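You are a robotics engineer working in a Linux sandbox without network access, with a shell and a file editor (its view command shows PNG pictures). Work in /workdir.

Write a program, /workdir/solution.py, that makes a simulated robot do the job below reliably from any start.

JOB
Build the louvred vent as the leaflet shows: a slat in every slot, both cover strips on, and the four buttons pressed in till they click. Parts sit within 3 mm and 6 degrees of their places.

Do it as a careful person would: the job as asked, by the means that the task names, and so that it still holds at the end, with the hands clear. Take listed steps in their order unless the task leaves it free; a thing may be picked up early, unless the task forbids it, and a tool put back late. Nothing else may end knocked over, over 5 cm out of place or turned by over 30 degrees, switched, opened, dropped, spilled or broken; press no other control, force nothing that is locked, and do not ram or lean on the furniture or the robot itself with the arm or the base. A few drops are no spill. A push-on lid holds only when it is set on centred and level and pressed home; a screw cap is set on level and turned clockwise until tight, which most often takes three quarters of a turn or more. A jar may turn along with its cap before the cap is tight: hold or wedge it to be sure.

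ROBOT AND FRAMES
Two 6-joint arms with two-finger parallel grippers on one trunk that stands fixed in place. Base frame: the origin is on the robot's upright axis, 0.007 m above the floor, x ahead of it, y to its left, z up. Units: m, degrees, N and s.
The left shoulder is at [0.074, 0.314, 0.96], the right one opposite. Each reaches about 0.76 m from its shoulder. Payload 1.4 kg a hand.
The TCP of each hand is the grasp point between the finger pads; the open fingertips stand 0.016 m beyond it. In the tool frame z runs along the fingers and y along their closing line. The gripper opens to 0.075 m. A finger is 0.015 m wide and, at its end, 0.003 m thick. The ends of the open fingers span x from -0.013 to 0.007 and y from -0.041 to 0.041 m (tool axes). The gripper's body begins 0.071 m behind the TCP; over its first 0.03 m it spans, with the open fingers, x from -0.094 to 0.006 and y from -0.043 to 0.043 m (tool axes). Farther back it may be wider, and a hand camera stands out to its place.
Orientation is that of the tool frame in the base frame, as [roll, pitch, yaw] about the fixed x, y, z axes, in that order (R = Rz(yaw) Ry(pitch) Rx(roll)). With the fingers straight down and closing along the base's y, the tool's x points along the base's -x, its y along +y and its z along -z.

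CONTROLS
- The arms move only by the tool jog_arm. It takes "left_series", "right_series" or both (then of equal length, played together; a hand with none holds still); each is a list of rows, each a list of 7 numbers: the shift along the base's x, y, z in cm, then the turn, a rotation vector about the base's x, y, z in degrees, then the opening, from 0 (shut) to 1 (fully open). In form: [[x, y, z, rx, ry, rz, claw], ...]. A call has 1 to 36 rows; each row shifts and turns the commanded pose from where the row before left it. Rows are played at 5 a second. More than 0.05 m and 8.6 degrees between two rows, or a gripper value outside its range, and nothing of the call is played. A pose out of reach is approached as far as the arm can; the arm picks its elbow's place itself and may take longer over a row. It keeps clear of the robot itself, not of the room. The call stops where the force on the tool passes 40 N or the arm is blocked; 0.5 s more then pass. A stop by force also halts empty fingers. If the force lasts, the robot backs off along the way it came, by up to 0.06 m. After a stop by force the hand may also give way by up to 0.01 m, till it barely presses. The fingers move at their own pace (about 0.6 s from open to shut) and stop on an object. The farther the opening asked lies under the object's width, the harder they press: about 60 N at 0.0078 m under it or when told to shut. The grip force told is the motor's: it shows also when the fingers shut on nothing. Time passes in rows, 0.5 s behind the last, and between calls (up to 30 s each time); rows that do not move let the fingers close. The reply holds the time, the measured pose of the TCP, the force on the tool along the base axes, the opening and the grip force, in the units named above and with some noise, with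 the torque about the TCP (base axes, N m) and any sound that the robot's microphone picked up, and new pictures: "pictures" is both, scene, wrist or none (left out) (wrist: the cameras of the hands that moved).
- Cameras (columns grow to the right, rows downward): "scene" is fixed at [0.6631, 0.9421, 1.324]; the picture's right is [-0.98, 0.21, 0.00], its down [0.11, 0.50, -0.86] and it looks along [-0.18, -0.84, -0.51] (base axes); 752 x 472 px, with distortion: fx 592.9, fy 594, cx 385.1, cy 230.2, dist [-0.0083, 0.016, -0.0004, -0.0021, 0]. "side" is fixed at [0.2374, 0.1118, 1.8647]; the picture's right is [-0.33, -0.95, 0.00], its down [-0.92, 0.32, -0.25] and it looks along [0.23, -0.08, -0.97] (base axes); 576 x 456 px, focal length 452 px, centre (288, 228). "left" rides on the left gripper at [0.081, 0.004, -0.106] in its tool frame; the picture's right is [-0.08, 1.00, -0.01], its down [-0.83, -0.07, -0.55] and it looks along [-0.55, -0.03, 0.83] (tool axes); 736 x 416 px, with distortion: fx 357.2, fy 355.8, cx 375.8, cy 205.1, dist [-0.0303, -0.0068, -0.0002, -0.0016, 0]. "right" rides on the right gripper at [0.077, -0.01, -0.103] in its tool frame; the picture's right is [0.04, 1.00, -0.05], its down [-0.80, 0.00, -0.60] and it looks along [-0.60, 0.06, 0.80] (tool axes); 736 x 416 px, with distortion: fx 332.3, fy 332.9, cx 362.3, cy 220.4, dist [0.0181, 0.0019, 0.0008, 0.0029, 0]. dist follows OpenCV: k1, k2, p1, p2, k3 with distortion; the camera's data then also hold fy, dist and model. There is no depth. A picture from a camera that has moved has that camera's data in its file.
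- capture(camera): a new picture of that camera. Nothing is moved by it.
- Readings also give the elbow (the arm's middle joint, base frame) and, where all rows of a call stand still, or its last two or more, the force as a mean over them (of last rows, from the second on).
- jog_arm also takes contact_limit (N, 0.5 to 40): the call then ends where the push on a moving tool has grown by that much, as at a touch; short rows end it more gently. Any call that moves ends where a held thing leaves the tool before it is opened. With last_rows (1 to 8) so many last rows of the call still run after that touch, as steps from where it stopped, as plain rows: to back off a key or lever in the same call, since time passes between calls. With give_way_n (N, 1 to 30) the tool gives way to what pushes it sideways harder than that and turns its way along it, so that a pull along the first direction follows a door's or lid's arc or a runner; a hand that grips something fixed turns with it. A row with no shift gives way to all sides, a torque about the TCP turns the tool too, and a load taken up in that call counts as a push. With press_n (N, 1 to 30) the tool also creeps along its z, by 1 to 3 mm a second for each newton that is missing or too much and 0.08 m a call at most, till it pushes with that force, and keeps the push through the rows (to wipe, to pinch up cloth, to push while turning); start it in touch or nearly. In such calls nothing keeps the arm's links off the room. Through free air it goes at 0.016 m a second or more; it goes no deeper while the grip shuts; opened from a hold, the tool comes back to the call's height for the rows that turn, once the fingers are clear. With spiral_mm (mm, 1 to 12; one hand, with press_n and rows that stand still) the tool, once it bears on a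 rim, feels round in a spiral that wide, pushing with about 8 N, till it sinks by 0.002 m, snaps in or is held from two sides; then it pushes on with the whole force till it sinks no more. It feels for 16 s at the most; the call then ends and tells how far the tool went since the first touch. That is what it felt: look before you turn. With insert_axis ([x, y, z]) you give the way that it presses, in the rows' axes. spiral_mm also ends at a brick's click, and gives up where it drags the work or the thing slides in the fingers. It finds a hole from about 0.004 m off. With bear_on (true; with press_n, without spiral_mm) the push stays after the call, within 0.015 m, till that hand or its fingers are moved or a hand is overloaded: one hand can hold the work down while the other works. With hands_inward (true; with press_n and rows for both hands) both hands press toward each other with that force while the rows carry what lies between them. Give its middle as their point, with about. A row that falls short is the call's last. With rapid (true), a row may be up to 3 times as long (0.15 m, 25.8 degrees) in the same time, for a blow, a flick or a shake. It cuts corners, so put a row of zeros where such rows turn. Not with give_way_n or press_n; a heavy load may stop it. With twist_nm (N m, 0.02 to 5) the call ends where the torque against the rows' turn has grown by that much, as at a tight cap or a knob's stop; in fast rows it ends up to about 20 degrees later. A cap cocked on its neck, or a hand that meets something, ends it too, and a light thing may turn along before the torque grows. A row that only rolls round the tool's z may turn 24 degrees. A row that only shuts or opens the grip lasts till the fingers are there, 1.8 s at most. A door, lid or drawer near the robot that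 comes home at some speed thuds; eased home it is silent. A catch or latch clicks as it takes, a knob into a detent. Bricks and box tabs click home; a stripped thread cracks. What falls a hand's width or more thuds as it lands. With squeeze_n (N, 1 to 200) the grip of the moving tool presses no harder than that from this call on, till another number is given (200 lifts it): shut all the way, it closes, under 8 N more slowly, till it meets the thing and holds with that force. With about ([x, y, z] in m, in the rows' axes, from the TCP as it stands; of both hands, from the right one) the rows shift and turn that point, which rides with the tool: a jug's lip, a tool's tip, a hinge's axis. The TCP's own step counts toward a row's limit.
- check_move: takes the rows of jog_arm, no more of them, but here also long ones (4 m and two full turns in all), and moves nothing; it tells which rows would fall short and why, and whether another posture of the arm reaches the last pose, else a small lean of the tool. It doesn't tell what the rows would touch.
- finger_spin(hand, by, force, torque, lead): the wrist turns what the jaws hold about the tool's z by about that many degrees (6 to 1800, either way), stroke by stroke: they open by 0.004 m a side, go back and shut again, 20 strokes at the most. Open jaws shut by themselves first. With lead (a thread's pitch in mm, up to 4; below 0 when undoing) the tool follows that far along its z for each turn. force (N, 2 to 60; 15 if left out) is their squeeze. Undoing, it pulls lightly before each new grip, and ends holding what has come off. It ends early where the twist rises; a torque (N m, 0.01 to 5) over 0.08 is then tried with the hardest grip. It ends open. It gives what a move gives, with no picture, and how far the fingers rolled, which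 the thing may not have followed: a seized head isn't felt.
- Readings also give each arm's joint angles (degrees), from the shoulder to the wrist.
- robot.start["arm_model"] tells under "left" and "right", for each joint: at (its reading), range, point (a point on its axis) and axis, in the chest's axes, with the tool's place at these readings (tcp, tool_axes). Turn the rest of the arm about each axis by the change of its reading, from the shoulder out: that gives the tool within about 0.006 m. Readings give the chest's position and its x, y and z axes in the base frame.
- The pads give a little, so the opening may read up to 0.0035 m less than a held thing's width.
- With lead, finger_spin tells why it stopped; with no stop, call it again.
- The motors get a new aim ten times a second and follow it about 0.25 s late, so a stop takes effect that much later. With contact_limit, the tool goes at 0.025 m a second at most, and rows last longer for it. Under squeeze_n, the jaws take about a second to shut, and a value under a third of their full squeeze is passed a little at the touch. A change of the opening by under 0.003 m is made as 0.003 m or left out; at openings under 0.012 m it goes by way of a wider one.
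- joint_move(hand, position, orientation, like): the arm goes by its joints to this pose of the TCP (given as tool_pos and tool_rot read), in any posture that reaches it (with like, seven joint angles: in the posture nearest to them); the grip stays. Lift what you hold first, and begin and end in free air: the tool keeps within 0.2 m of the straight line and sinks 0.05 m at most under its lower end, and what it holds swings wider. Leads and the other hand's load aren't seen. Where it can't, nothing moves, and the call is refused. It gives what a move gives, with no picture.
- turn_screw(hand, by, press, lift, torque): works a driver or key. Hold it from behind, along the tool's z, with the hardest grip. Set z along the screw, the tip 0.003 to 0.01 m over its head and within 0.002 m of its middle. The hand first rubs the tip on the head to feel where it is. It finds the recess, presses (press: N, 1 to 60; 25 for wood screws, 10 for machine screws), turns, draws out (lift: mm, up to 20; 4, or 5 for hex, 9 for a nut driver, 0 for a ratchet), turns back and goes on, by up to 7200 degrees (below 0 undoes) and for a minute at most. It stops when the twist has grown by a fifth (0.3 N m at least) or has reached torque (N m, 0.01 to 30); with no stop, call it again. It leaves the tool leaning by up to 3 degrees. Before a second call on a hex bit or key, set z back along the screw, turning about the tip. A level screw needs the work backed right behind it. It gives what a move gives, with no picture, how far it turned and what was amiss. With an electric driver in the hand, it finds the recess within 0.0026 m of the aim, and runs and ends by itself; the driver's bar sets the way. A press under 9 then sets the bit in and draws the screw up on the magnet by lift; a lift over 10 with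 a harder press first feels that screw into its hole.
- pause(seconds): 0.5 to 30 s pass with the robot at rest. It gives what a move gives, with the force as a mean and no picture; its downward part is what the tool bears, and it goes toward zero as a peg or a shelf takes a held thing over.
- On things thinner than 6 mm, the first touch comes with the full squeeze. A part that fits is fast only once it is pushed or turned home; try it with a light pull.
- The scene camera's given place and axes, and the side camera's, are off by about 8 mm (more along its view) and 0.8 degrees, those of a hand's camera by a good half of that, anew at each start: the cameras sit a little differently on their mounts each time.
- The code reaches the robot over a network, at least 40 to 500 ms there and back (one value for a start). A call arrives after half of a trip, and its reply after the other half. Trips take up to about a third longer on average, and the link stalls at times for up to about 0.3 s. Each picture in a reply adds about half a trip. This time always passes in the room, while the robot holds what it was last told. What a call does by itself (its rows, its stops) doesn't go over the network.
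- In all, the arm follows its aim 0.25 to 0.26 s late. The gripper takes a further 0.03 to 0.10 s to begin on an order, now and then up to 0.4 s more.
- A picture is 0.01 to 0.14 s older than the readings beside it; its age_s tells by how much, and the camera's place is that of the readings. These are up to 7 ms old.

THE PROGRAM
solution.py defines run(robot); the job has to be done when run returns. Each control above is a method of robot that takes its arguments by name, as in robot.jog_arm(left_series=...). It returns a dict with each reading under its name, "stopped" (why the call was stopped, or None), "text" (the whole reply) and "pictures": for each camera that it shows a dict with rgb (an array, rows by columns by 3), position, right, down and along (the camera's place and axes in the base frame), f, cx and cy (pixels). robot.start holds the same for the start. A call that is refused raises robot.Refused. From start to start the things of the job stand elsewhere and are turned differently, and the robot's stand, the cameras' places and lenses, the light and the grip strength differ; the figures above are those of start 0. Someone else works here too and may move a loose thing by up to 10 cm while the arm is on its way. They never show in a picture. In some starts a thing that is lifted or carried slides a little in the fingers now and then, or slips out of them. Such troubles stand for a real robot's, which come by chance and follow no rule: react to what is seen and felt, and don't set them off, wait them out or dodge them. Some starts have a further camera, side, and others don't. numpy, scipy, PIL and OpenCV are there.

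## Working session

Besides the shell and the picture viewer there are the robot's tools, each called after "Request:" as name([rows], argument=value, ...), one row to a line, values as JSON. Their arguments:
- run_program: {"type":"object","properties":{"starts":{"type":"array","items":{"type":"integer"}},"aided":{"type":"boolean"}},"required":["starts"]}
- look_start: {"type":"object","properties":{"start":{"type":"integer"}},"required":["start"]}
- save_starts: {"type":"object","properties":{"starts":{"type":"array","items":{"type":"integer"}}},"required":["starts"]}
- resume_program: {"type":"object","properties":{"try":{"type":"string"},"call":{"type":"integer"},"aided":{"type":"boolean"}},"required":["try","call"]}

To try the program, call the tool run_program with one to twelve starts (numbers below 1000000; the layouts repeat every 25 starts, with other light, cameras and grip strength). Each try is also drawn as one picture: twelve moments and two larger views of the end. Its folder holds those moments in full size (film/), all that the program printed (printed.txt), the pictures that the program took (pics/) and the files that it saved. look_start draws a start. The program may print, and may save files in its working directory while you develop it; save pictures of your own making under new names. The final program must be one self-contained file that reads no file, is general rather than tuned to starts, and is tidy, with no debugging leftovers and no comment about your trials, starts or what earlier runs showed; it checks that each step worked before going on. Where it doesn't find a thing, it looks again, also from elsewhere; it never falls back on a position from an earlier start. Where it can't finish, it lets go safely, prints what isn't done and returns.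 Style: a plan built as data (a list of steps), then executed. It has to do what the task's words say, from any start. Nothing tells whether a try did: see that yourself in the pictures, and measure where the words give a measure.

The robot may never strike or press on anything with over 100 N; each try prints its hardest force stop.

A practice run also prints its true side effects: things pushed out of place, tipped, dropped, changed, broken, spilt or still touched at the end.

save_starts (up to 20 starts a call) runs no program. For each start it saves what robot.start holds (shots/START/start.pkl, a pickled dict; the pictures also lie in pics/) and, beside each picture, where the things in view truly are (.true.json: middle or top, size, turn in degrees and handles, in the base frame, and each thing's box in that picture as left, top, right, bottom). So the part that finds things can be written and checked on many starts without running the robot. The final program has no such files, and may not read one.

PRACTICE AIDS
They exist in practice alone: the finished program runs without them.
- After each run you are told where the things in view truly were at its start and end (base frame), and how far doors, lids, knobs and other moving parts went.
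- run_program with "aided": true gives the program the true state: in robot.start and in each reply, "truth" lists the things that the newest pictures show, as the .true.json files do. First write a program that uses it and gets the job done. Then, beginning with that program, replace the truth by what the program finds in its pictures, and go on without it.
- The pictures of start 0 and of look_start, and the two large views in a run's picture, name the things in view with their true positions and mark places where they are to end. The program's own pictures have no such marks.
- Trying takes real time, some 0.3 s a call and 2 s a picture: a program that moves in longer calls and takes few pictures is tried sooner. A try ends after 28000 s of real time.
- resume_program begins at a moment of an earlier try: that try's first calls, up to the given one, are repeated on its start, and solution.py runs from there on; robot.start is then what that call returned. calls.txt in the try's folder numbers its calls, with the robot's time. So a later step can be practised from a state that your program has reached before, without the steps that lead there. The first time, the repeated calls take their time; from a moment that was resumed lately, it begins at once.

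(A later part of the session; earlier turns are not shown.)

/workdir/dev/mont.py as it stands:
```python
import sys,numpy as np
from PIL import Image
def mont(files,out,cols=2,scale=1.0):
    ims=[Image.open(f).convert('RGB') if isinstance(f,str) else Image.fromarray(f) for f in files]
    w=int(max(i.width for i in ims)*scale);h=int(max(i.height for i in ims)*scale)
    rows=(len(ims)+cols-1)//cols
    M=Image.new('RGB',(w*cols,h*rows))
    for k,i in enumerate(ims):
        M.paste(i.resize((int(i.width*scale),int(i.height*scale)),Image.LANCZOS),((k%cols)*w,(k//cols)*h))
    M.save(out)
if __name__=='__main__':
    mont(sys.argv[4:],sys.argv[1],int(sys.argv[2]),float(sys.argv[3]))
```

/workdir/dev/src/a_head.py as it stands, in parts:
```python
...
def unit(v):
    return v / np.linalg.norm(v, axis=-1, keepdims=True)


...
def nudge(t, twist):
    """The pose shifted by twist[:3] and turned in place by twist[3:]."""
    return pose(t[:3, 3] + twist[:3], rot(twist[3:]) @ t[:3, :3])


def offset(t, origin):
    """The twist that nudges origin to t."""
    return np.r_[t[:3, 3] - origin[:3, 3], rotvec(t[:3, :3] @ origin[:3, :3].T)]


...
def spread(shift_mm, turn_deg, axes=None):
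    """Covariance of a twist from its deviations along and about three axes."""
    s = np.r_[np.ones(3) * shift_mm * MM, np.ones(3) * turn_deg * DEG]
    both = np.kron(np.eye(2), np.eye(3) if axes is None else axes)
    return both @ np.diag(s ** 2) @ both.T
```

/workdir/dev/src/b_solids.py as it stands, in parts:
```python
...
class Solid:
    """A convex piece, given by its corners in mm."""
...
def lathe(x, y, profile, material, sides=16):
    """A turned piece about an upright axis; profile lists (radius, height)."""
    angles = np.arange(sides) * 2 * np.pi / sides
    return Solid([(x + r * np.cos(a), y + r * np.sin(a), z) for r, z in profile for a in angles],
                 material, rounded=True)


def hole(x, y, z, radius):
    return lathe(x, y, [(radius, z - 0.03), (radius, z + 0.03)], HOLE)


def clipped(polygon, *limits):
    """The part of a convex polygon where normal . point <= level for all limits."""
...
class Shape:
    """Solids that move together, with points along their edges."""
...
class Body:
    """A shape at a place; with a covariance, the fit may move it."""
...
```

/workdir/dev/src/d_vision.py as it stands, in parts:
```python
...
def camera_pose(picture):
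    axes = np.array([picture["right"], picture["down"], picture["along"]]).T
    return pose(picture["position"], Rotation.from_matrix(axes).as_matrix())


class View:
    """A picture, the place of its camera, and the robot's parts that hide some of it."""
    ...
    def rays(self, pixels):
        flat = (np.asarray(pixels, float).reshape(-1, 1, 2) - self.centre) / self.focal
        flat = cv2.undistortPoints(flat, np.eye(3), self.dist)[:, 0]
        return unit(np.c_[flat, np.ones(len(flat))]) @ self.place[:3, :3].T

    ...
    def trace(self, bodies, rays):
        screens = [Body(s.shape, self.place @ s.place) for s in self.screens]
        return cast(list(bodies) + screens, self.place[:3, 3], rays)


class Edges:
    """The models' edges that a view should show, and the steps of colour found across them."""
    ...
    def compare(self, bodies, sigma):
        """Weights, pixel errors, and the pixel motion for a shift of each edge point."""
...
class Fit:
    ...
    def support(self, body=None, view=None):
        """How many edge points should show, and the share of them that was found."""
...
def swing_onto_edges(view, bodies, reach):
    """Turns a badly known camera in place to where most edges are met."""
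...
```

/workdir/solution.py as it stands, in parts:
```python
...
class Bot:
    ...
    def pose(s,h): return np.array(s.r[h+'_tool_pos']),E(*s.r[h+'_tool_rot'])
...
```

View /tmp/m.png

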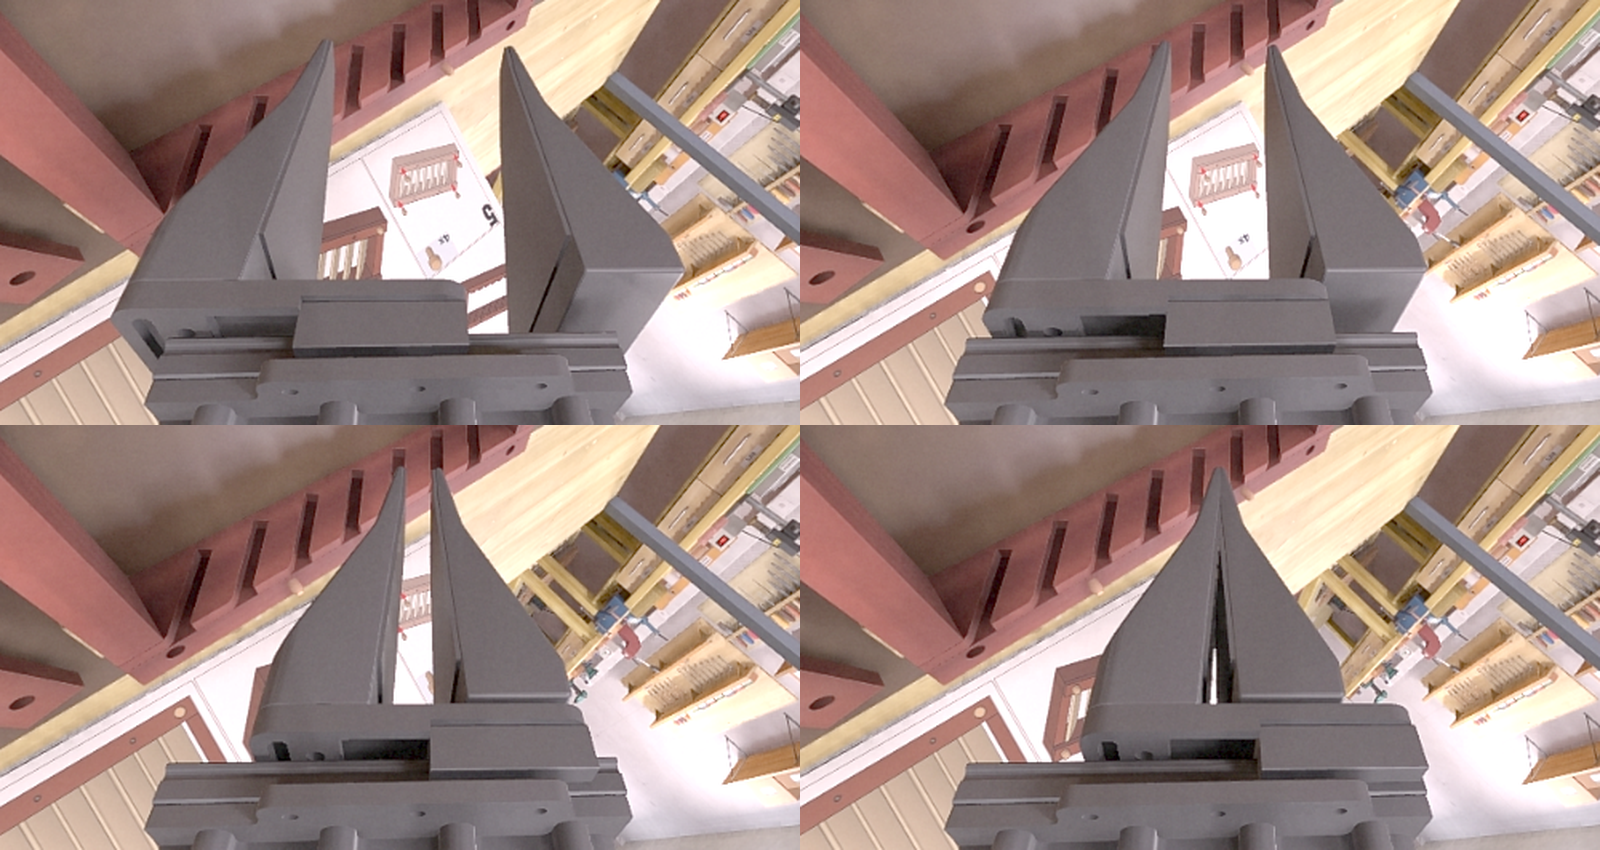

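```bash
cd /workdir; cat > dev/build.py <<'E'
import glob,sys
def text(extra=None):
    t=''.join(open(f).read() for f in sorted(glob.glob('/workdir/dev/src/*.py')))
    if extra:
        for e in extra: t+='\n'+open(e).read()
    return t
if __name__=='__main__':
    open('/workdir/solution.py','w').write(text(sys.argv[1:]))
E
cat > dev/lib.py <<'E'
import sys,pickle,glob,json,time,os
sys.path.insert(0,'/workdir/dev')
import build
open('/tmp/sol_%d.py'%os.getpid(),'w').write(build.text())
exec(compile(build.text(),'/tmp/sol_%d.py'%os.getpid(),'exec'))
from mont import mont
from PIL import Image
np.set_printoptions(suppress=True,linewidth=200,precision=2)
def tool_of(r,h): return pose(r[h+'_tool_pos'],Rotation.from_euler('xyz',r[h+'_tool_rot'],degrees=True).as_matrix())
def show(t): return np.r_[t[:3]*1000,t[3:]/DEG].round(2)
def draw(view,bodies,scale=1.5,screens=True,dots=True,gamma=.75):
    im=cv2.resize((255*np.clip(view.image/230,0,1)**gamma).astype('u1'),None,fx=scale,fy=scale,interpolation=cv2.INTER_CUBIC)
    if screens and view.screens:
        g=np.stack(np.meshgrid(np.arange(0,view.size[0],5),np.arange(0,view.size[1],5)),-1).reshape(-1,2)
        m=view.trace([],view.rays(g))[1]
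        for p in g[m==ROBOT]: im[int(p[1]*scale),int(p[0]*scale)]=(0,200,255)
    e=Edges(view,bodies,3)
    if e.count and dots:
        w=e.compare(bodies,1.0)[0]
        for p,x in zip(e.pixels,w):
            cv2.circle(im,tuple(np.rint(((p+.5)*scale-.5)*8).astype(int)),7,(0,255,0) if x>.4 else (255,0,255),-1,cv2.LINE_AA,3)
    return im
E
cat > dev/src/c_parts.py <<'E'
PIXEL_CENTRE=0.5
E
cat > /tmp/f2.py <<'E'
exec(open('/workdir/dev/lib.py').read())
L,log=pickle.load(open('/workdir/runs/006_start5/log.pkl','rb'))
V=[];G=[]
for r in log[2:]:
    p=r['pictures']['right'];V.append(View(p,inv(tool_of(r,'right'))@camera_pose(p)));G.append(r['right_finger_gap'])
print(V[0].place)
def px(p): return (np.array(p)+.5)/1.6-.5+[100,150]
def tri(obs,s):
    A=[];b=[]
    for i,p in obs:
        d=V[i].rays([px(p)])[0];o=V[i].place[:3,3]-s*G[i]/2*Y;P=np.eye(3)-np.outer(d,d);A.append(P);b.append(P@o)
    return np.linalg.lstsq(np.vstack(A),np.concatenate(b),rcond=None)[0]*1000
print('tip-',tri([(0,(327,41)),(1,(363,42)),(2,(400,42)),(3,(416,42))],-1))
print('tip+',tri([(0,(509,46)),(1,(473,45)),(2,(437,43)),(3,(422,43))],1))
print('corner in',tri([(0,(587,269)),(1,(526,268)),(2,(469,270)),(3,(443,270))],1))
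print('corner out',tri([(0,(683,268)),(1,(624,268)),(2,(566,270)),(3,(541,270))],1))
print('corner out2',tri([(0,(676,240)),(1,(617,240)),(2,(561,240)),(3,(536,240))],1))
print('slide',tri([(0,(301,297)),(1,(369,297)),(2,(431,299)),(3,(461,299))],-1))
print('left base',tri([(0,(113,315)),(1,(185,315)),(2,(252,317)),(3,(285,317))],-1))
for x0 in (6,):
  for i,s,pts in((0,-1,[(327,41),(300,82),(278,112),(215,170),(160,232),(136,280),(113,315)]),(0,1,[(509,46),(530,85),(548,116),(612,180),(676,240),(683,268)]),(3,1,[(422,43),(433,75),(450,108),(495,175),(536,240)])):
    d=V[i].rays([px(p) for p in pts]);o=V[i].place[:3,3]
    print(np.round((o+d*((x0*MM-o[0])/d[:,0])[:,None]-s*G[i]/2*Y)*1000,1).tolist())
# mean mount over the starts
for h in('left','right'):
    T=[]
    for s in range(25):
        st=pickle.load(open(f'/workdir/shots/{s}/start.pkl','rb'));p=st['pictures'][h]
        t=inv(tool_of(st,h))@camera_pose(p);T.append(np.r_[t[:3,3]*1000,Rotation.from_matrix(t[:3,:3]).as_euler('zyx',degrees=True),p['f'],p['cx'],p['cy'],p['rgb'].shape[:2]])
    T=np.array(T);print(h,T.mean(0),T.std(0),T.min(0),T.max(0),sep='\n')
E
python3 /tmp/f2.py
```

```text
[[ 0.07 -0.76 -0.65  0.09]
 [ 1.    0.03  0.07 -0.  ]
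 [-0.04 -0.65  0.76 -0.11]
 [ 0.    0.    0.    1.  ]]
tip- [ 5.8  -3.76 16.06]
tip+ [ 6.77 -1.2  14.9 ]
corner in [  7.91   2.88 -60.43]
corner out [  9.49  20.42 -61.23]
corner out2 [ 11.98  19.86 -56.82]
slide [  8.56   4.93 -66.2 ]
left base [  7.55 -24.23 -68.57]
[[6.0, -3.2, 15.1], [6.0, -7.2, -4.9], [6.0, -10.2, -17.1], [6.0, -19.0, -36.1], [6.0, -24.0, -51.7], [6.0, -24.0, -61.4], [6.0, -24.9, -67.5]]
[[6.0, -1.1, 16.0], [6.0, 2.2, -3.1], [6.0, 4.7, -15.9], [6.0, 15.2, -37.1], [6.0, 23.8, -52.6], [6.0, 22.6, -58.9]]
[[6.0, -1.5, 16.0], [6.0, 1.7, 0.1], [6.0, 5.9, -13.8], [6.0, 15.1, -36.2], [6.0, 21.4, -53.0]]
left
[  83.59    7.98 -105.1    97.69  -37.86    4.04  313.79  368.43  209.    416.    736.  ]
[ 3.43  3.68  2.07  3.49  3.18  3.06 21.79  8.4   8.03  0.    0.  ]
[  76.1     2.4  -108.46   89.75  -42.77   -0.65  272.1   351.    195.5   416.    736.  ]
[  88.2    14.22 -101.53  104.92  -32.91    9.24  357.2   380.8   220.5   416.    736.  ]
right
[  82.2    -6.61 -105.33   82.84  -37.24   -4.35  325.87  367.47  207.6   416.    736.  ]
[ 3.44  4.01  1.61  3.86  3.12  2.96 23.99  9.83  6.69  0.    0.  ]
[  76.22  -13.08 -107.94   74.64  -42.53   -8.65  284.1   346.3   195.5   416.    736.  ]
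[  89.24   -0.42 -102.84   90.94  -32.44   -0.01  370.1   386.    220.4   416.    736.  ]
```

```bash
cd /workdir; cat > dev/geo.py <<'E'
exec(open('/workdir/dev/lib.py').read())
G0=dict(H=39.5,ox=95,oy=138,ix=67,sx=75,iy=118,th=50,sw=8,y0=0,pitch=32,sd=21,hx=82,hy=118.5,hr=4,py=57,pr=3,ph=10,ch=1.5,
 bx0=-170,bx1=150,by=400,bo=12,bl=25,bh=6,
 ry=182,rz=27,rx=47,rw=6,rh=16,ry0=168,ry1=388,sl=74.5,st=3.5,swid=21,
 kx0=-90,kx1=70,kw=5,ky0=-310,ky1=-175,kh=8,
 ky=-352,bbw=12,bbl=90,bbh=22,hd=8,hz=29,htop=36,
 six=0,siy=0,siw=15,sil=138,sth=10,shy=118.5,shr=4.2,spy=57,spr=3.5,mat=0)
def frame_solids(g):
    H=g['H'];th=g['th']*DEG;n=np.array([np.sin(th),np.cos(th)]);d=np.array([np.cos(th),-np.sin(th)])
    S=[];rect=[(-g['oy'],0),(g['oy'],0),(g['oy'],H),(-g['oy'],H)]
    C=[np.array([g['y0']+g['pitch']*k,20]) for k in range(-3,4)];w=g['sw']/2
    polys=[clipped(rect,(n,C[0]@n-w))]
    for k,c in enumerate(C):
        tip=(c@n+w-H*n[1])/n[0]
        lim=[(-n,-(c@n+w)),(np.array([-1.,0]),-(tip+g['ch']))]+([(n,C[k+1]@n-w)] if k<6 else [])
        polys.append(clipped(rect,*lim))
        polys.append(clipped(rect,(n,c@n+w),(-n,-(c@n-w)),(-d,-(c@d+g['sd']))))
    for s in(-1,1):
        S.append(box((s*g['sx'],s*g['ox']),(-g['oy'],g['oy']),(0,H),RED))
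        S.append(box((-g['ix'],g['ix']),(s*g['iy'],s*g['oy']),(0,H),RED))
        S+=[Solid([(s*x,y,z) for x in(g['ix'],g['sx']) for y,z in p],RED) for p in polys if len(p)>2]
        for t in(-1,1):
            S.append(hole(s*g['hx'],t*g['hy'],H,g['hr']))
            S.append(lathe(s*g['hx'],t*g['py'],[(g['pr'],H),(g['pr'],H+g['ph']-4),(1.2,H+g['ph'])],BEECH,12))
    return S
def jig_solids(g):
    S=[box((g['bx0'],g['bx1']),(-g['by'],g['by']),(-20,0),BOARD),box((-300,500),(-600,600),(-40,-20),TABLE)]
    for s in(-1,1):
        for t in(-1,1): S.append(box((s*(95-g['bl']),s*(95+g['bo'])),(t*(138-g['bl']),t*(138+g['bo'])),(0,g['bh']),PALE))
        S.append(box((s*g['rx']-g['rw'],s*g['rx']+g['rw']),(g['ry0'],g['ry1']),(0,g['rh']),PALE))
    for x in(g['kx0'],g['kx1']): S.append(box((x-g['kw'],x+g['kw']),(g['ky0'],g['ky1']),(0,g['kh']),PALE))
    S.append(box((-10-g['bbl'],-10+g['bbl']),(g['ky']-g['bbw'],g['ky']+g['bbw']),(0,g['bbh']),PALE))
    for k in range(7): S.append(box((-g['sl'],g['sl']),(g['ry']+32*k-g['st'],g['ry']+32*k+g['st']),(g['rz']-g['swid'],g['rz']+g['swid']),PALE))
    for x in(-85,-35,15,65):
        a=g['htop']-g['hz']
        S.append(lathe(x,g['ky'],[(g['hd']*np.cos(t),g['hz']+a*np.sin(t)) for t in np.radians([-60,-40,-20,0,20,40,60,80])],BEECH,20))
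    return S
def strip_solids(g):
    S=[box((-g['siw'],g['siw']),(-g['sil'],g['sil']),(-g['sth']/2,g['sth']/2),RED)]
    for t in(-1,1): S+=[hole(g['six'],t*g['shy'],g['sth']/2,g['shr']),hole(g['six'],t*g['spy'],g['sth']/2,g['spr'])]
    return S
def fingers(gap):
    S=[box((-94,9),(-46,46),(-130,-66),ROBOT)]
    for s in(-1,1):
        S.append(Solid([(x,s*(gap/2+y),z) for x,y,z in[(10,-2.5,19),(10,4,19),(-15,-2.5,19),(-15,4,19),(10,-2.5,-18),(10,10,-18),(-48,-2.5,-18),(-48,10,-18)]],ROBOT))
        S.append(Solid([(x,s*(gap/2+y),z) for x,y,z in[(10,-2.5,-18),(10,10,-18),(-48,-2.5,-18),(-48,10,-18),(10,27,-52),(10,-2,-72),(10,27,-72),(-96,-2,-72),(-96,27,-72),(-80,27,-52),(-80,-2,-52)]],ROBOT))
    return Shape(S)
def load_views(path,ids,F):
    log=pickle.load(open(path,'rb'));V={}
    for i in ids:
        r=log[i-1]
        for h,p in r['pictures'].items():
            c=camera_pose(p);v=View(p,inv(F)@c,spread(10,2),[Body(fingers(r[h+'_finger_gap']*1000),inv(c)@tool_of(r,h))]);v.r=r;v.h=h;v.read=v.place.copy();V[i]=v
    return V
E
cat > /tmp/g1.py <<'E'
exec(open('/workdir/dev/geo.py').read())
F=pose([0.565,-0.018,0.753]);g=G0
V=load_views('/workdir/runs/005_start5/log.pkl',[1,2,3,4,5,9,10,15,16,18,19,20,21,22],F)
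t=time.time();fr=Body(Shape(frame_solids(g)));jg=Body(Shape(jig_solids(g)));print(time.time()-t)
sp=[Body(Shape(strip_solids(g)),pose(np.array(c)-F[:3,3],rot(Z*(a+90)*DEG)),spread([2,2,.1],[.1,.1,1])) for c,a in(([0.542,-0.225,0.766],-167),([0.566,-0.294,0.766],-173))]
for i,v in V.items():
    t=time.time();B=[fr,jg]+[Body(s.shape,s.place) for s in sp]
    swing_onto_edges(v,B,30);f=Fit([v],B,(12,6,3));print(i,v.h,f.support(fr),f.support(jg),show(offset(v.place,v.read)),time.time()-t)
mont([draw(V[i],[fr,jg]+sp,1.2) for i in(1,3,15,16,18,19)],'/tmp/m.png',2)
pickle.dump({i:v.place for i,v in V.items()},open('/tmp/places.pkl','wb'))
E
python3 /tmp/g1.py
```

```text
0.17156076431274414
1 left (471, np.float64(0.536947634447443)) (963, np.float64(0.4327876413021844)) [ 4.18 -0.42 -1.28 -1.02  0.62  0.41] 0.17265820503234863
2 left (608, np.float64(0.5241527597228446)) (1231, np.float64(0.34614569570289466)) [ 1.43 -0.62 -4.37 -0.56 -0.19  0.15] 0.16530156135559082
3 left (538, np.float64(0.4240013179222899)) (1224, np.float64(0.32267027012253713)) [ 1.29 -0.41  2.18  0.55 -0.82 -0.1 ] 0.18739771842956543
4 left (727, np.float64(0.5764842363392735)) (806, np.float64(0.47277703059179976)) [ 9.6   0.87 -4.97 -0.32  1.04 -0.55] 0.15937280654907227
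5 left (902, np.float64(0.33825743715300305)) (681, np.float64(0.3076188236382997)) [-1.18 -2.13 -0.59  0.71  0.44  0.53] 0.17910194396972656
9 left (856, np.float64(0.2884864621209994)) (245, np.float64(0.43051553958452415)) [ 2.88  1.73 -4.43 -2.11  0.68 -0.16] 0.13760066032409668
10 left (590, np.float64(0.35349952579346006)) (492, np.float64(0.34008577387900985)) [ 0.72 -4.54 -7.22  3.77  0.62 -1.79] 0.12221527099609375
15 right (549, np.float64(0.5478080895991598)) (640, np.float64(0.5037557034138543)) [-4.12  2.76  1.15  0.37 -0.45 -0.54] 0.12995052337646484
16 right (358, np.float64(0.41419885809223855)) (461, np.float64(0.4217782162980661)) [-3.11  4.51  3.17  0.14 -0.04 -0.46] 0.1063835620880127
18 right (637, np.float64(0.5202418452823451)) (498, np.float64(0.4008313089715224)) [-3.39  2.82  0.5   0.22 -0.46 -0.49] 0.12427520751953125
19 right (804, np.float64(0.5715251582917993)) (577, np.float64(0.4335383373577084)) [-2.69  1.92  0.37  0.27 -0.14 -0.41] 0.1608600616455078
20 right (757, np.float64(0.5260778256711903)) (346, np.float64(0.4305355931269426)) [-2.79  1.21  0.57  0.1  -0.05 -0.29] 0.1282806396484375
21 right (770, np.float64(0.4706163667630837)) (287, np.float64(0.6092055852381784)) [-2.55 -3.   -0.57  0.26  0.97 -0.38] 0.13263678550720215
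22 right (625, np.float64(0.5771439260079813)) (193, np.float64(0.5757454791159367)) [-0.72  1.76  1.31 -0.01 -0.32 -0.16] 0.12327980995178223
```

View /tmp/m.png

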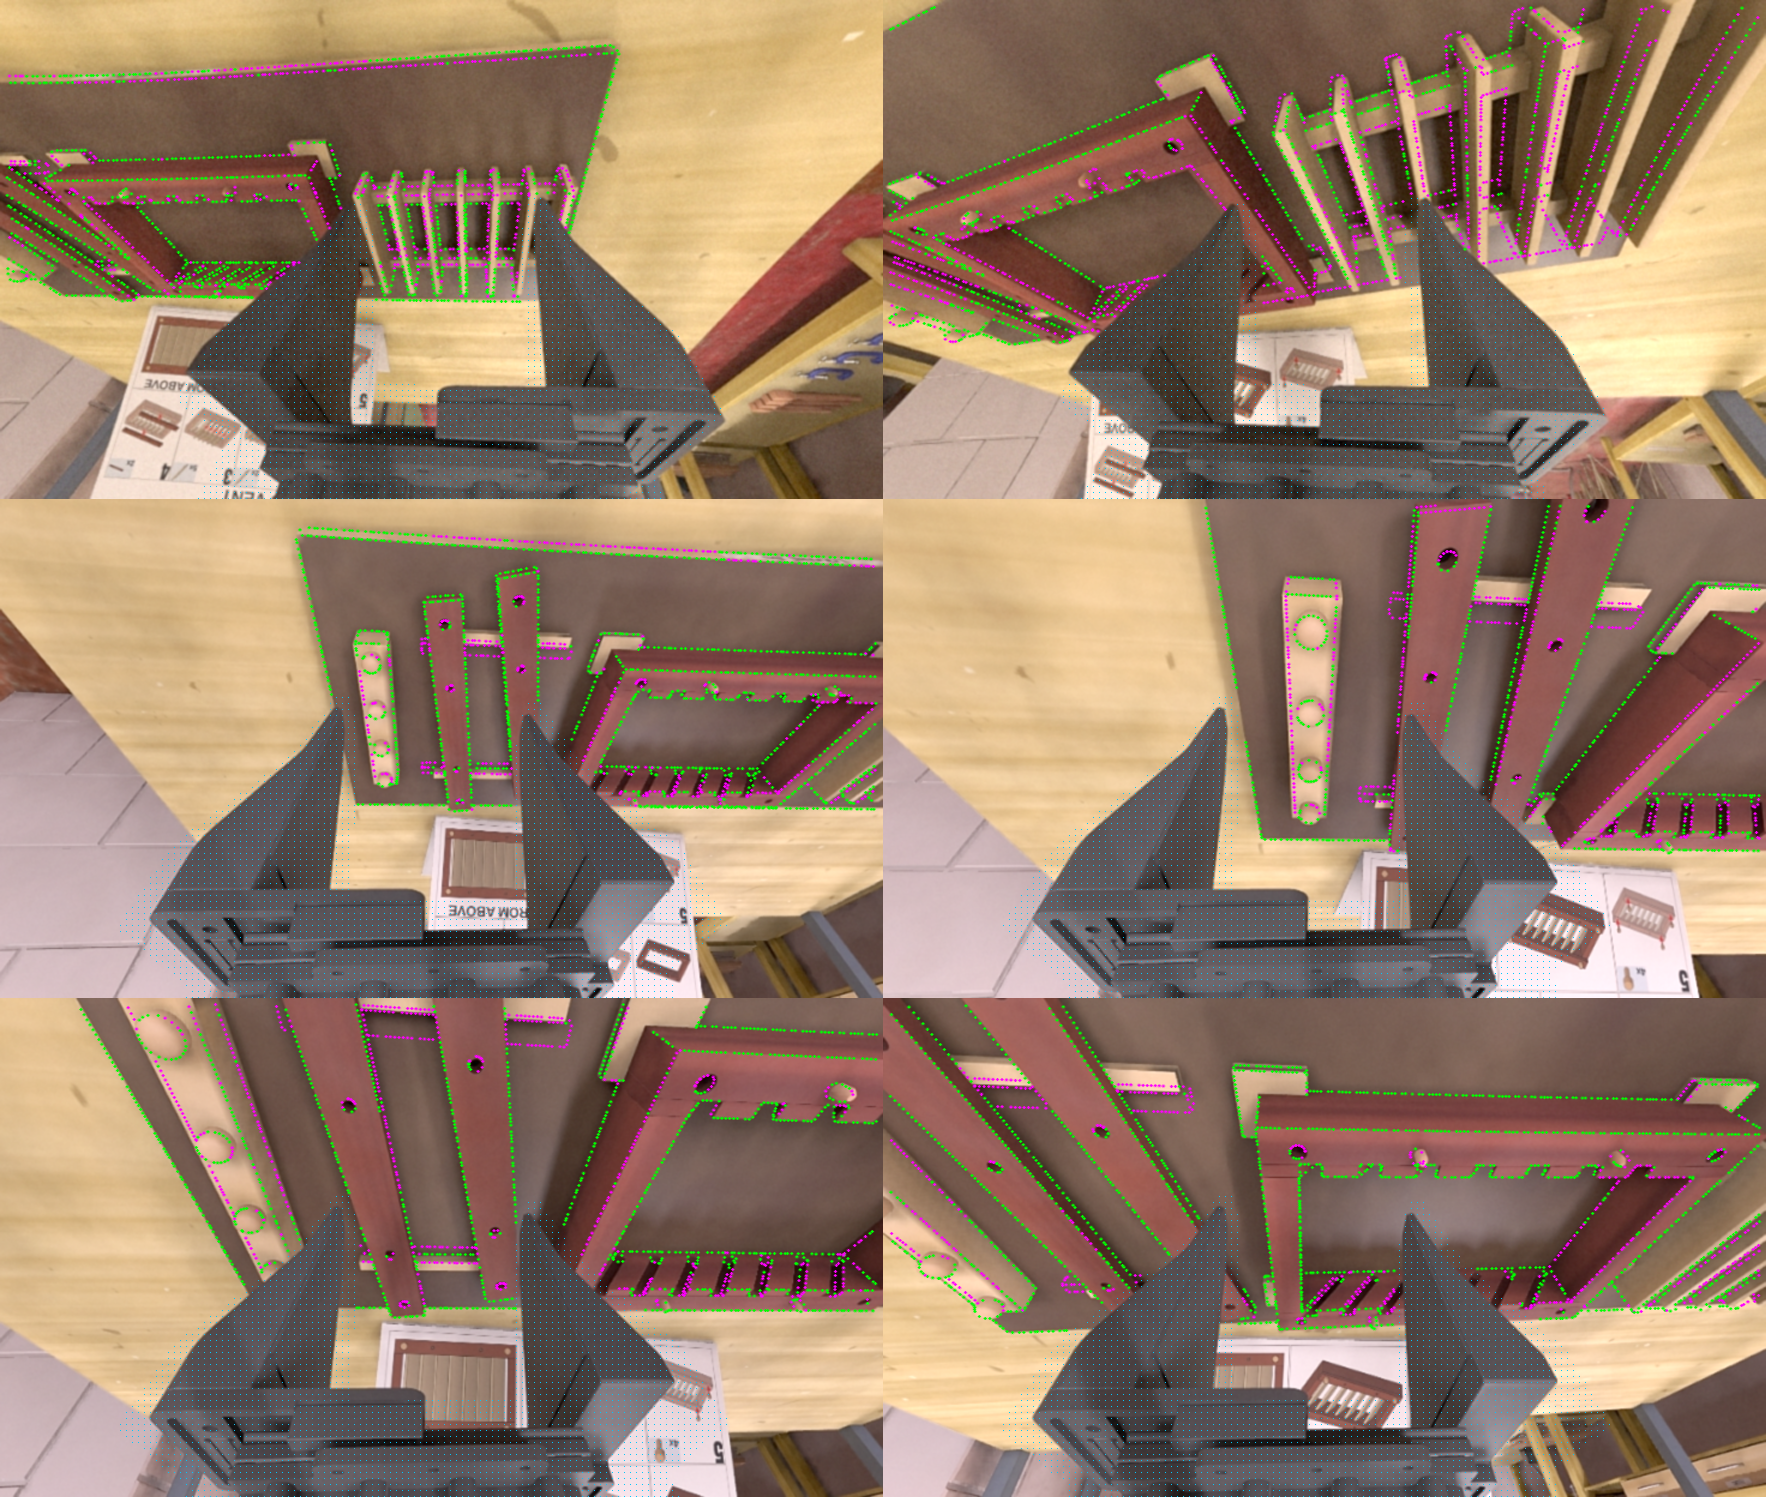

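```bash
cd /workdir; cat >> dev/geo.py <<'E'
from scipy.spatial import cKDTree
def robust(v,B,tries=10,sh=6,tu=1.5,seed=0):
    rng=np.random.default_rng(seed);p0=v.place.copy();best=None
    for k in range(tries):
        v.place=nudge(p0,(k>0)*rng.normal(size=6)*np.r_[[sh*MM]*3,[tu*DEG]*3])
        if k%2: swing_onto_edges(v,B,30)
        f=Fit([v],B,(14,8,4),priors=[p0]);n,s=f.support()
        if best is None or s>best[0]: best=(s,v.place.copy())
    v.place=best[1];return best[0]
def bundle(g,keys,V,makers,bodies_for,free_bodies=(),reach=4,sigma=1.0,iters=3):
    """makers: name->solids fn ; bodies_for(v,shapes)->list of Body"""
    for it in range(iters):
        shapes={k:Shape(m(g)) for k,m in makers.items()}
        pert={}
        for key in keys:
            g2=dict(g);g2[key]+=0.05
            for k,m in makers.items():
                s2=m(g2);s1=shapes[k].solids
                if len(s1)!=len(s2) or any(a.corners.shape!=b.corners.shape or np.abs(a.corners-b.corners).max()>0 for a,b in zip(s1,s2)):
                    sh=Shape(s2);pert[key,k]=(sh,cKDTree(np.c_[sh.points]))
        n=len(keys)+6*len(V)+6*len(free_bodies);N=np.zeros((n,n));b=np.zeros(n);tot=[]
        for vi,v in enumerate(V):
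            B=bodies_for(v,shapes);e=Edges(v,B,reach);w,err,pts,mo=e.compare(B,sigma);tot.append(w.mean())
            J=np.zeros((e.count,n));o=len(keys)+6*vi
            J[:,o:o+6]=-np.c_[mo,np.cross(pts-v.place[:3,3],mo)]
            for bi,body in enumerate(B):
                m=e.owner==bi
                if not m.any(): continue
                for fi,fb in enumerate(free_bodies):
                    if fb is body:
                        o=len(keys)+6*len(V)+6*fi;J[m,o:o+6]=np.c_[mo[m],np.cross(pts[m]-body.place[:3,3],mo[m])]
                name=[k for k,s in shapes.items() if s is body.shape][0]
                for ki,key in enumerate(keys):
                    if (key,name) not in pert: continue
                    sh,tree=pert[key,name];_,j=tree.query(e.local[m]);d=sh.points[j]-e.local[m];t=unit(sh.steps[j]);d-=t*np.sum(d*t,1)[:,None]
                    d[np.linalg.norm(d,axis=1)>.3*MM]=0
                    J[m,ki]=np.sum((d@body.place[:3,:3].T)*mo[m],1)/0.05
            N+=J.T@(J*w[:,None]);b+=J.T@(w*err)
        N[range(len(keys)),range(len(keys))]+=0.3
        for i in range(len(V)):
            o=len(keys)+6*i;N[o:o+6,o:o+6]+=np.linalg.inv(spread(3,1))
        for i,fb in enumerate(free_bodies):
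            o=len(keys)+6*len(V)+6*i;N[o:o+6,o:o+6]+=np.linalg.inv(fb.covariance)
        C=np.linalg.inv(N);x=C@b
        for ki,key in enumerate(keys): g[key]+=np.clip(x[ki]*1.3,-3,3)
        for i,v in enumerate(list(V)+list(free_bodies)): v.place=nudge(v.place,x[len(keys)+6*i:len(keys)+6*i+6])
    print(np.round(tot,2));print(', '.join('%s=%.2f(%.2f)'%(k,g[k],C[i,i]**.5) for i,k in enumerate(keys)))
E
cat > /tmp/g2.py <<'E'
exec(open('/workdir/dev/geo.py').read())
F=pose([0.565,-0.018,0.753]);g=dict(G0);g.update(kx0=-100,kx1=80,ky0=-300,ky1=-175,bbw=13)
V=load_views('/workdir/runs/005_start5/log.pkl',[1,2,3,4,5,6,7,8,9,10,15,16,17,18,19,20,21,22],F)
sp=[Body(None,pose(np.array(c)-F[:3,3],rot(Z*(a+90)*DEG)),spread([2,2,.01],[.01,.01,1])) for c,a in(([0.542,-0.225,0.766],-167),([0.566,-0.294,0.766],-173))]
mk=dict(frame=frame_solids,jig=jig_solids,strip=strip_solids)
def bf(v,S):
    for s in sp: s.shape=S['strip']
    return [Body(S['frame']),Body(S['jig'])]+sp
def fixed():
    S={k:Shape(m(g)) for k,m in mk.items()};return [Body(b.shape,b.place) for b in bf(None,S)]
B=fixed()
for i,v in V.items(): s=robust(v,B,12 if i<12 else 2);print(i,round(s,2),show(offset(v.place,v.read)))
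keys=[k for k in g if k not in('oy','mat','siy','sil')]
bundle(g,keys,list(V.values()),mk,bf,sp,6,2.0,4)
B=fixed()
for i,v in V.items(): s=robust(v,B,6 if i<12 else 1,3,.7)
bundle(g,keys,list(V.values()),mk,bf,sp,4,1.2,4)
bundle(g,keys,list(V.values()),mk,bf,sp,3,.8,4)
B=fixed()
for i,v in V.items(): print(i,show(offset(v.place,v.read)))
mont([draw(V[i],B,1.2) for i in(2,3,9,16,18,19)],'/tmp/m.png',2)
pickle.dump((g,{i:v.place for i,v in V.items()},[s.place for s in sp]),open('/workdir/dev/geo1.pkl','wb'))
E
time python3 /tmp/g2.py
```

```text
1 0.55 [ 8.25  2.81 -3.77 -1.18  0.51 -0.22]
2 0.42 [ 4.88  0.3  -3.52 -0.66  0.24 -0.19]
3 0.42 [ 8.35  1.71 -4.25 -0.72  0.79 -0.35]
4 0.53 [ 9.58  0.91 -5.04 -0.33  1.03 -0.55]
5 0.47 [ 8.8   3.1  -3.89 -0.01  0.91 -0.64]
6 0.51 [ 6.19  1.97 -3.22  0.11  0.73 -0.52]
7 0.43 [10.15  5.19 -4.87  0.22  0.9  -0.66]
8 0.47 [10.53  5.03 -6.13  0.11  0.77 -0.45]
9 0.51 [ -1.87  -5.24 -10.02  -0.42   0.64  -0.28]
10 0.41 [ 3.68 -2.43 -6.47  0.18  1.29 -0.46]
15 0.59 [-4.1   2.89  1.16  0.35 -0.46 -0.53]
16 0.5 [-2.18  4.47  3.44  0.15  0.06 -0.39]
17 0.45 [-3.35  3.65  3.43  0.36  0.22 -0.16]
18 0.55 [-3.36  2.93  0.26  0.19 -0.53 -0.44]
19 0.58 [-2.42  1.72  0.23  0.28 -0.15 -0.32]
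20 0.55 [-2.83  1.14  0.43  0.11 -0.1  -0.28]
21 0.51 [-2.64 -3.01 -0.43  0.25  0.93 -0.38]
22 0.58 [-0.74  1.74  1.35 -0.01 -0.33 -0.16]
[0.64 0.54 0.55 0.62 0.59 0.63 0.57 0.6  0.6  0.55 0.68 0.63 0.57 0.66 0.69 0.65 0.63 0.68]
H=41.71(0.04), ox=95.07(0.04), ix=67.32(0.03), sx=74.88(0.05), iy=118.27(0.04), th=49.59(0.09), sw=7.42(0.07), y0=1.71(0.06), pitch=32.02(0.02), sd=17.70(0.12), hx=81.94(0.05), hy=118.27(0.09), hr=3.91(0.06), py=55.08(0.06), pr=2.99(0.05), ph=9.48(0.14), ch=2.49(0.11), bx0=-170.02(0.06), bx1=149.26(0.10), by=400.39(0.14), bo=12.67(0.04), bl=25.98(0.07), bh=6.41(0.08), ry=182.54(0.05), rz=27.23(0.07), rx=49.01(0.05), rw=6.75(0.04), rh=19.08(0.09), ry0=167.98(0.10), ry1=388.49(0.59), sl=74.15(0.06), st=3.50(0.02), swid=20.41(0.05), kx0=-99.74(0.08), kx1=81.10(0.18), kw=5.12(0.05), ky0=-295.41(0.38), ky1=-177.36(0.16), kh=6.79(0.11), ky=-352.72(0.12), bbw=13.66(0.04), bbl=89.46(0.11), bbh=24.04(0.07), hd=8.16(0.06), hz=27.63(0.19), htop=37.33(0.17), six=0.28(0.10), siw=14.88(0.02), sth=9.55(0.06), shy=117.73(0.16), shr=4.02(0.10), spy=55.10(0.14), spr=3.06(0.10)
[0.59 0.53 0.52 0.58 0.55 0.59 0.53 0.55 0.57 0.48 0.64 0.6  0.55 0.62 0.65 0.63 0.6  0.66]
H=41.61(0.04), ox=95.06(0.04), ix=67.21(0.03), sx=75.12(0.05), iy=118.23(0.04), th=48.80(0.10), sw=7.68(0.08), y0=2.18(0.06), pitch=32.03(0.02), sd=17.34(0.12), hx=82.06(0.05), hy=118.10(0.09), hr=4.29(0.06), py=55.02(0.06), pr=2.97(0.05), ph=9.42(0.12), ch=2.30(0.11), bx0=-169.89(0.07), bx1=149.06(0.11), by=399.92(0.14), bo=12.66(0.04), bl=25.49(0.08), bh=7.20(0.09), ry=182.20(0.05), rz=26.62(0.07), rx=50.04(0.05), rw=6.88(0.04), rh=19.27(0.09), ry0=167.43(0.10), ry1=387.22(0.75), sl=74.13(0.06), st=3.05(0.02), swid=20.58(0.05), kx0=-100.03(0.08), kx1=80.35(0.18), kw=4.92(0.05), ky0=-295.21(0.36), ky1=-178.20(0.18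), kh=7.52(0.12), ky=-352.40(0.12), bbw=13.67(0.04), bbl=89.39(0.11), bbh=24.00(0.08), hd=8.25(0.07), hz=27.17(0.39), htop=37.37(0.19), six=0.04(0.09), siw=14.90(0.02), sth=9.40(0.06), shy=118.03(0.15), shr=4.54(0.10), spy=55.04(0.14), spr=3.26(0.10)
[0.57 0.52 0.5  0.56 0.52 0.57 0.5  0.53 0.54 0.46 0.61 0.58 0.52 0.6  0.64 0.61 0.57 0.63]
H=41.60(0.04), ox=95.03(0.04), ix=67.17(0.03), sx=75.09(0.05), iy=118.23(0.04), th=48.78(0.10), sw=7.70(0.08), y0=2.19(0.06), pitch=32.04(0.02), sd=17.34(0.12), hx=82.03(0.05), hy=118.14(0.09), hr=4.29(0.06), py=55.11(0.06), pr=3.02(0.05), ph=9.52(0.12), ch=2.27(0.12), bx0=-169.86(0.07), bx1=149.05(0.11), by=399.91(0.15), bo=12.56(0.04), bl=25.27(0.08), bh=7.70(0.09), ry=182.23(0.06), rz=26.67(0.07), rx=50.04(0.05), rw=6.88(0.04), rh=19.29(0.09), ry0=167.41(0.11), ry1=385.98(0.86), sl=74.14(0.06), st=3.05(0.02), swid=20.57(0.05), kx0=-100.04(0.08), kx1=80.32(0.18), kw=4.91(0.05), ky0=-295.20(0.36), ky1=-178.26(0.17), kh=7.48(0.12), ky=-352.36(0.12), bbw=13.69(0.04), bbl=89.40(0.11), bbh=24.16(0.08), hd=8.48(0.08), hz=28.18(0.40), htop=37.18(0.18), six=0.02(0.09), siw=14.91(0.03), sth=9.41(0.06), shy=118.13(0.16), shr=4.58(0.10), spy=55.11(0.13), spr=3.29(0.09)
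1 [ 9.39  2.73 -2.4  -1.21  0.76 -0.17]
2 [ 9.42  2.45 -3.28 -1.21  0.86 -0.5 ]
3 [ 9.54  1.92 -3.82 -0.84  1.09 -0.34]
4 [10.56  0.91 -3.62 -0.33  1.28 -0.49]
5 [10.    3.92 -3.25 -0.1   1.14 -0.69]
6 [ 9.72  3.75 -2.68 -0.06  1.18 -0.79]
7 [11.12  5.48 -3.44  0.3   1.15 -0.67]
8 [11.64  5.6  -3.75  0.14  1.24 -0.5 ]
9 [ 5.21 -5.24 -8.02 -0.4   1.85 -0.67]
10 [ 3.63  9.95 -6.32  0.12  1.27 -0.49]
15 [-2.39  0.28  2.91  0.68 -0.1  -0.4 ]
16 [-2.17  1.78  2.02  0.67 -0.1  -0.18]
17 [-3.23  1.93  2.1   0.69  0.02  0.06]
18 [-2.09  0.84  2.44  0.63 -0.02 -0.38]
19 [-1.95  0.83  2.27  0.52  0.11 -0.27]
20 [-2.28 -0.01  2.26  0.42  0.13 -0.21]
21 [-4.2  -1.85  1.07 -0.11  0.47 -0.36]
22 [-1.05  0.51  2.95  0.33 -0.43 -0.14]
real	1m44.038s
user	2m4.145s
sys	0m0.511s
```

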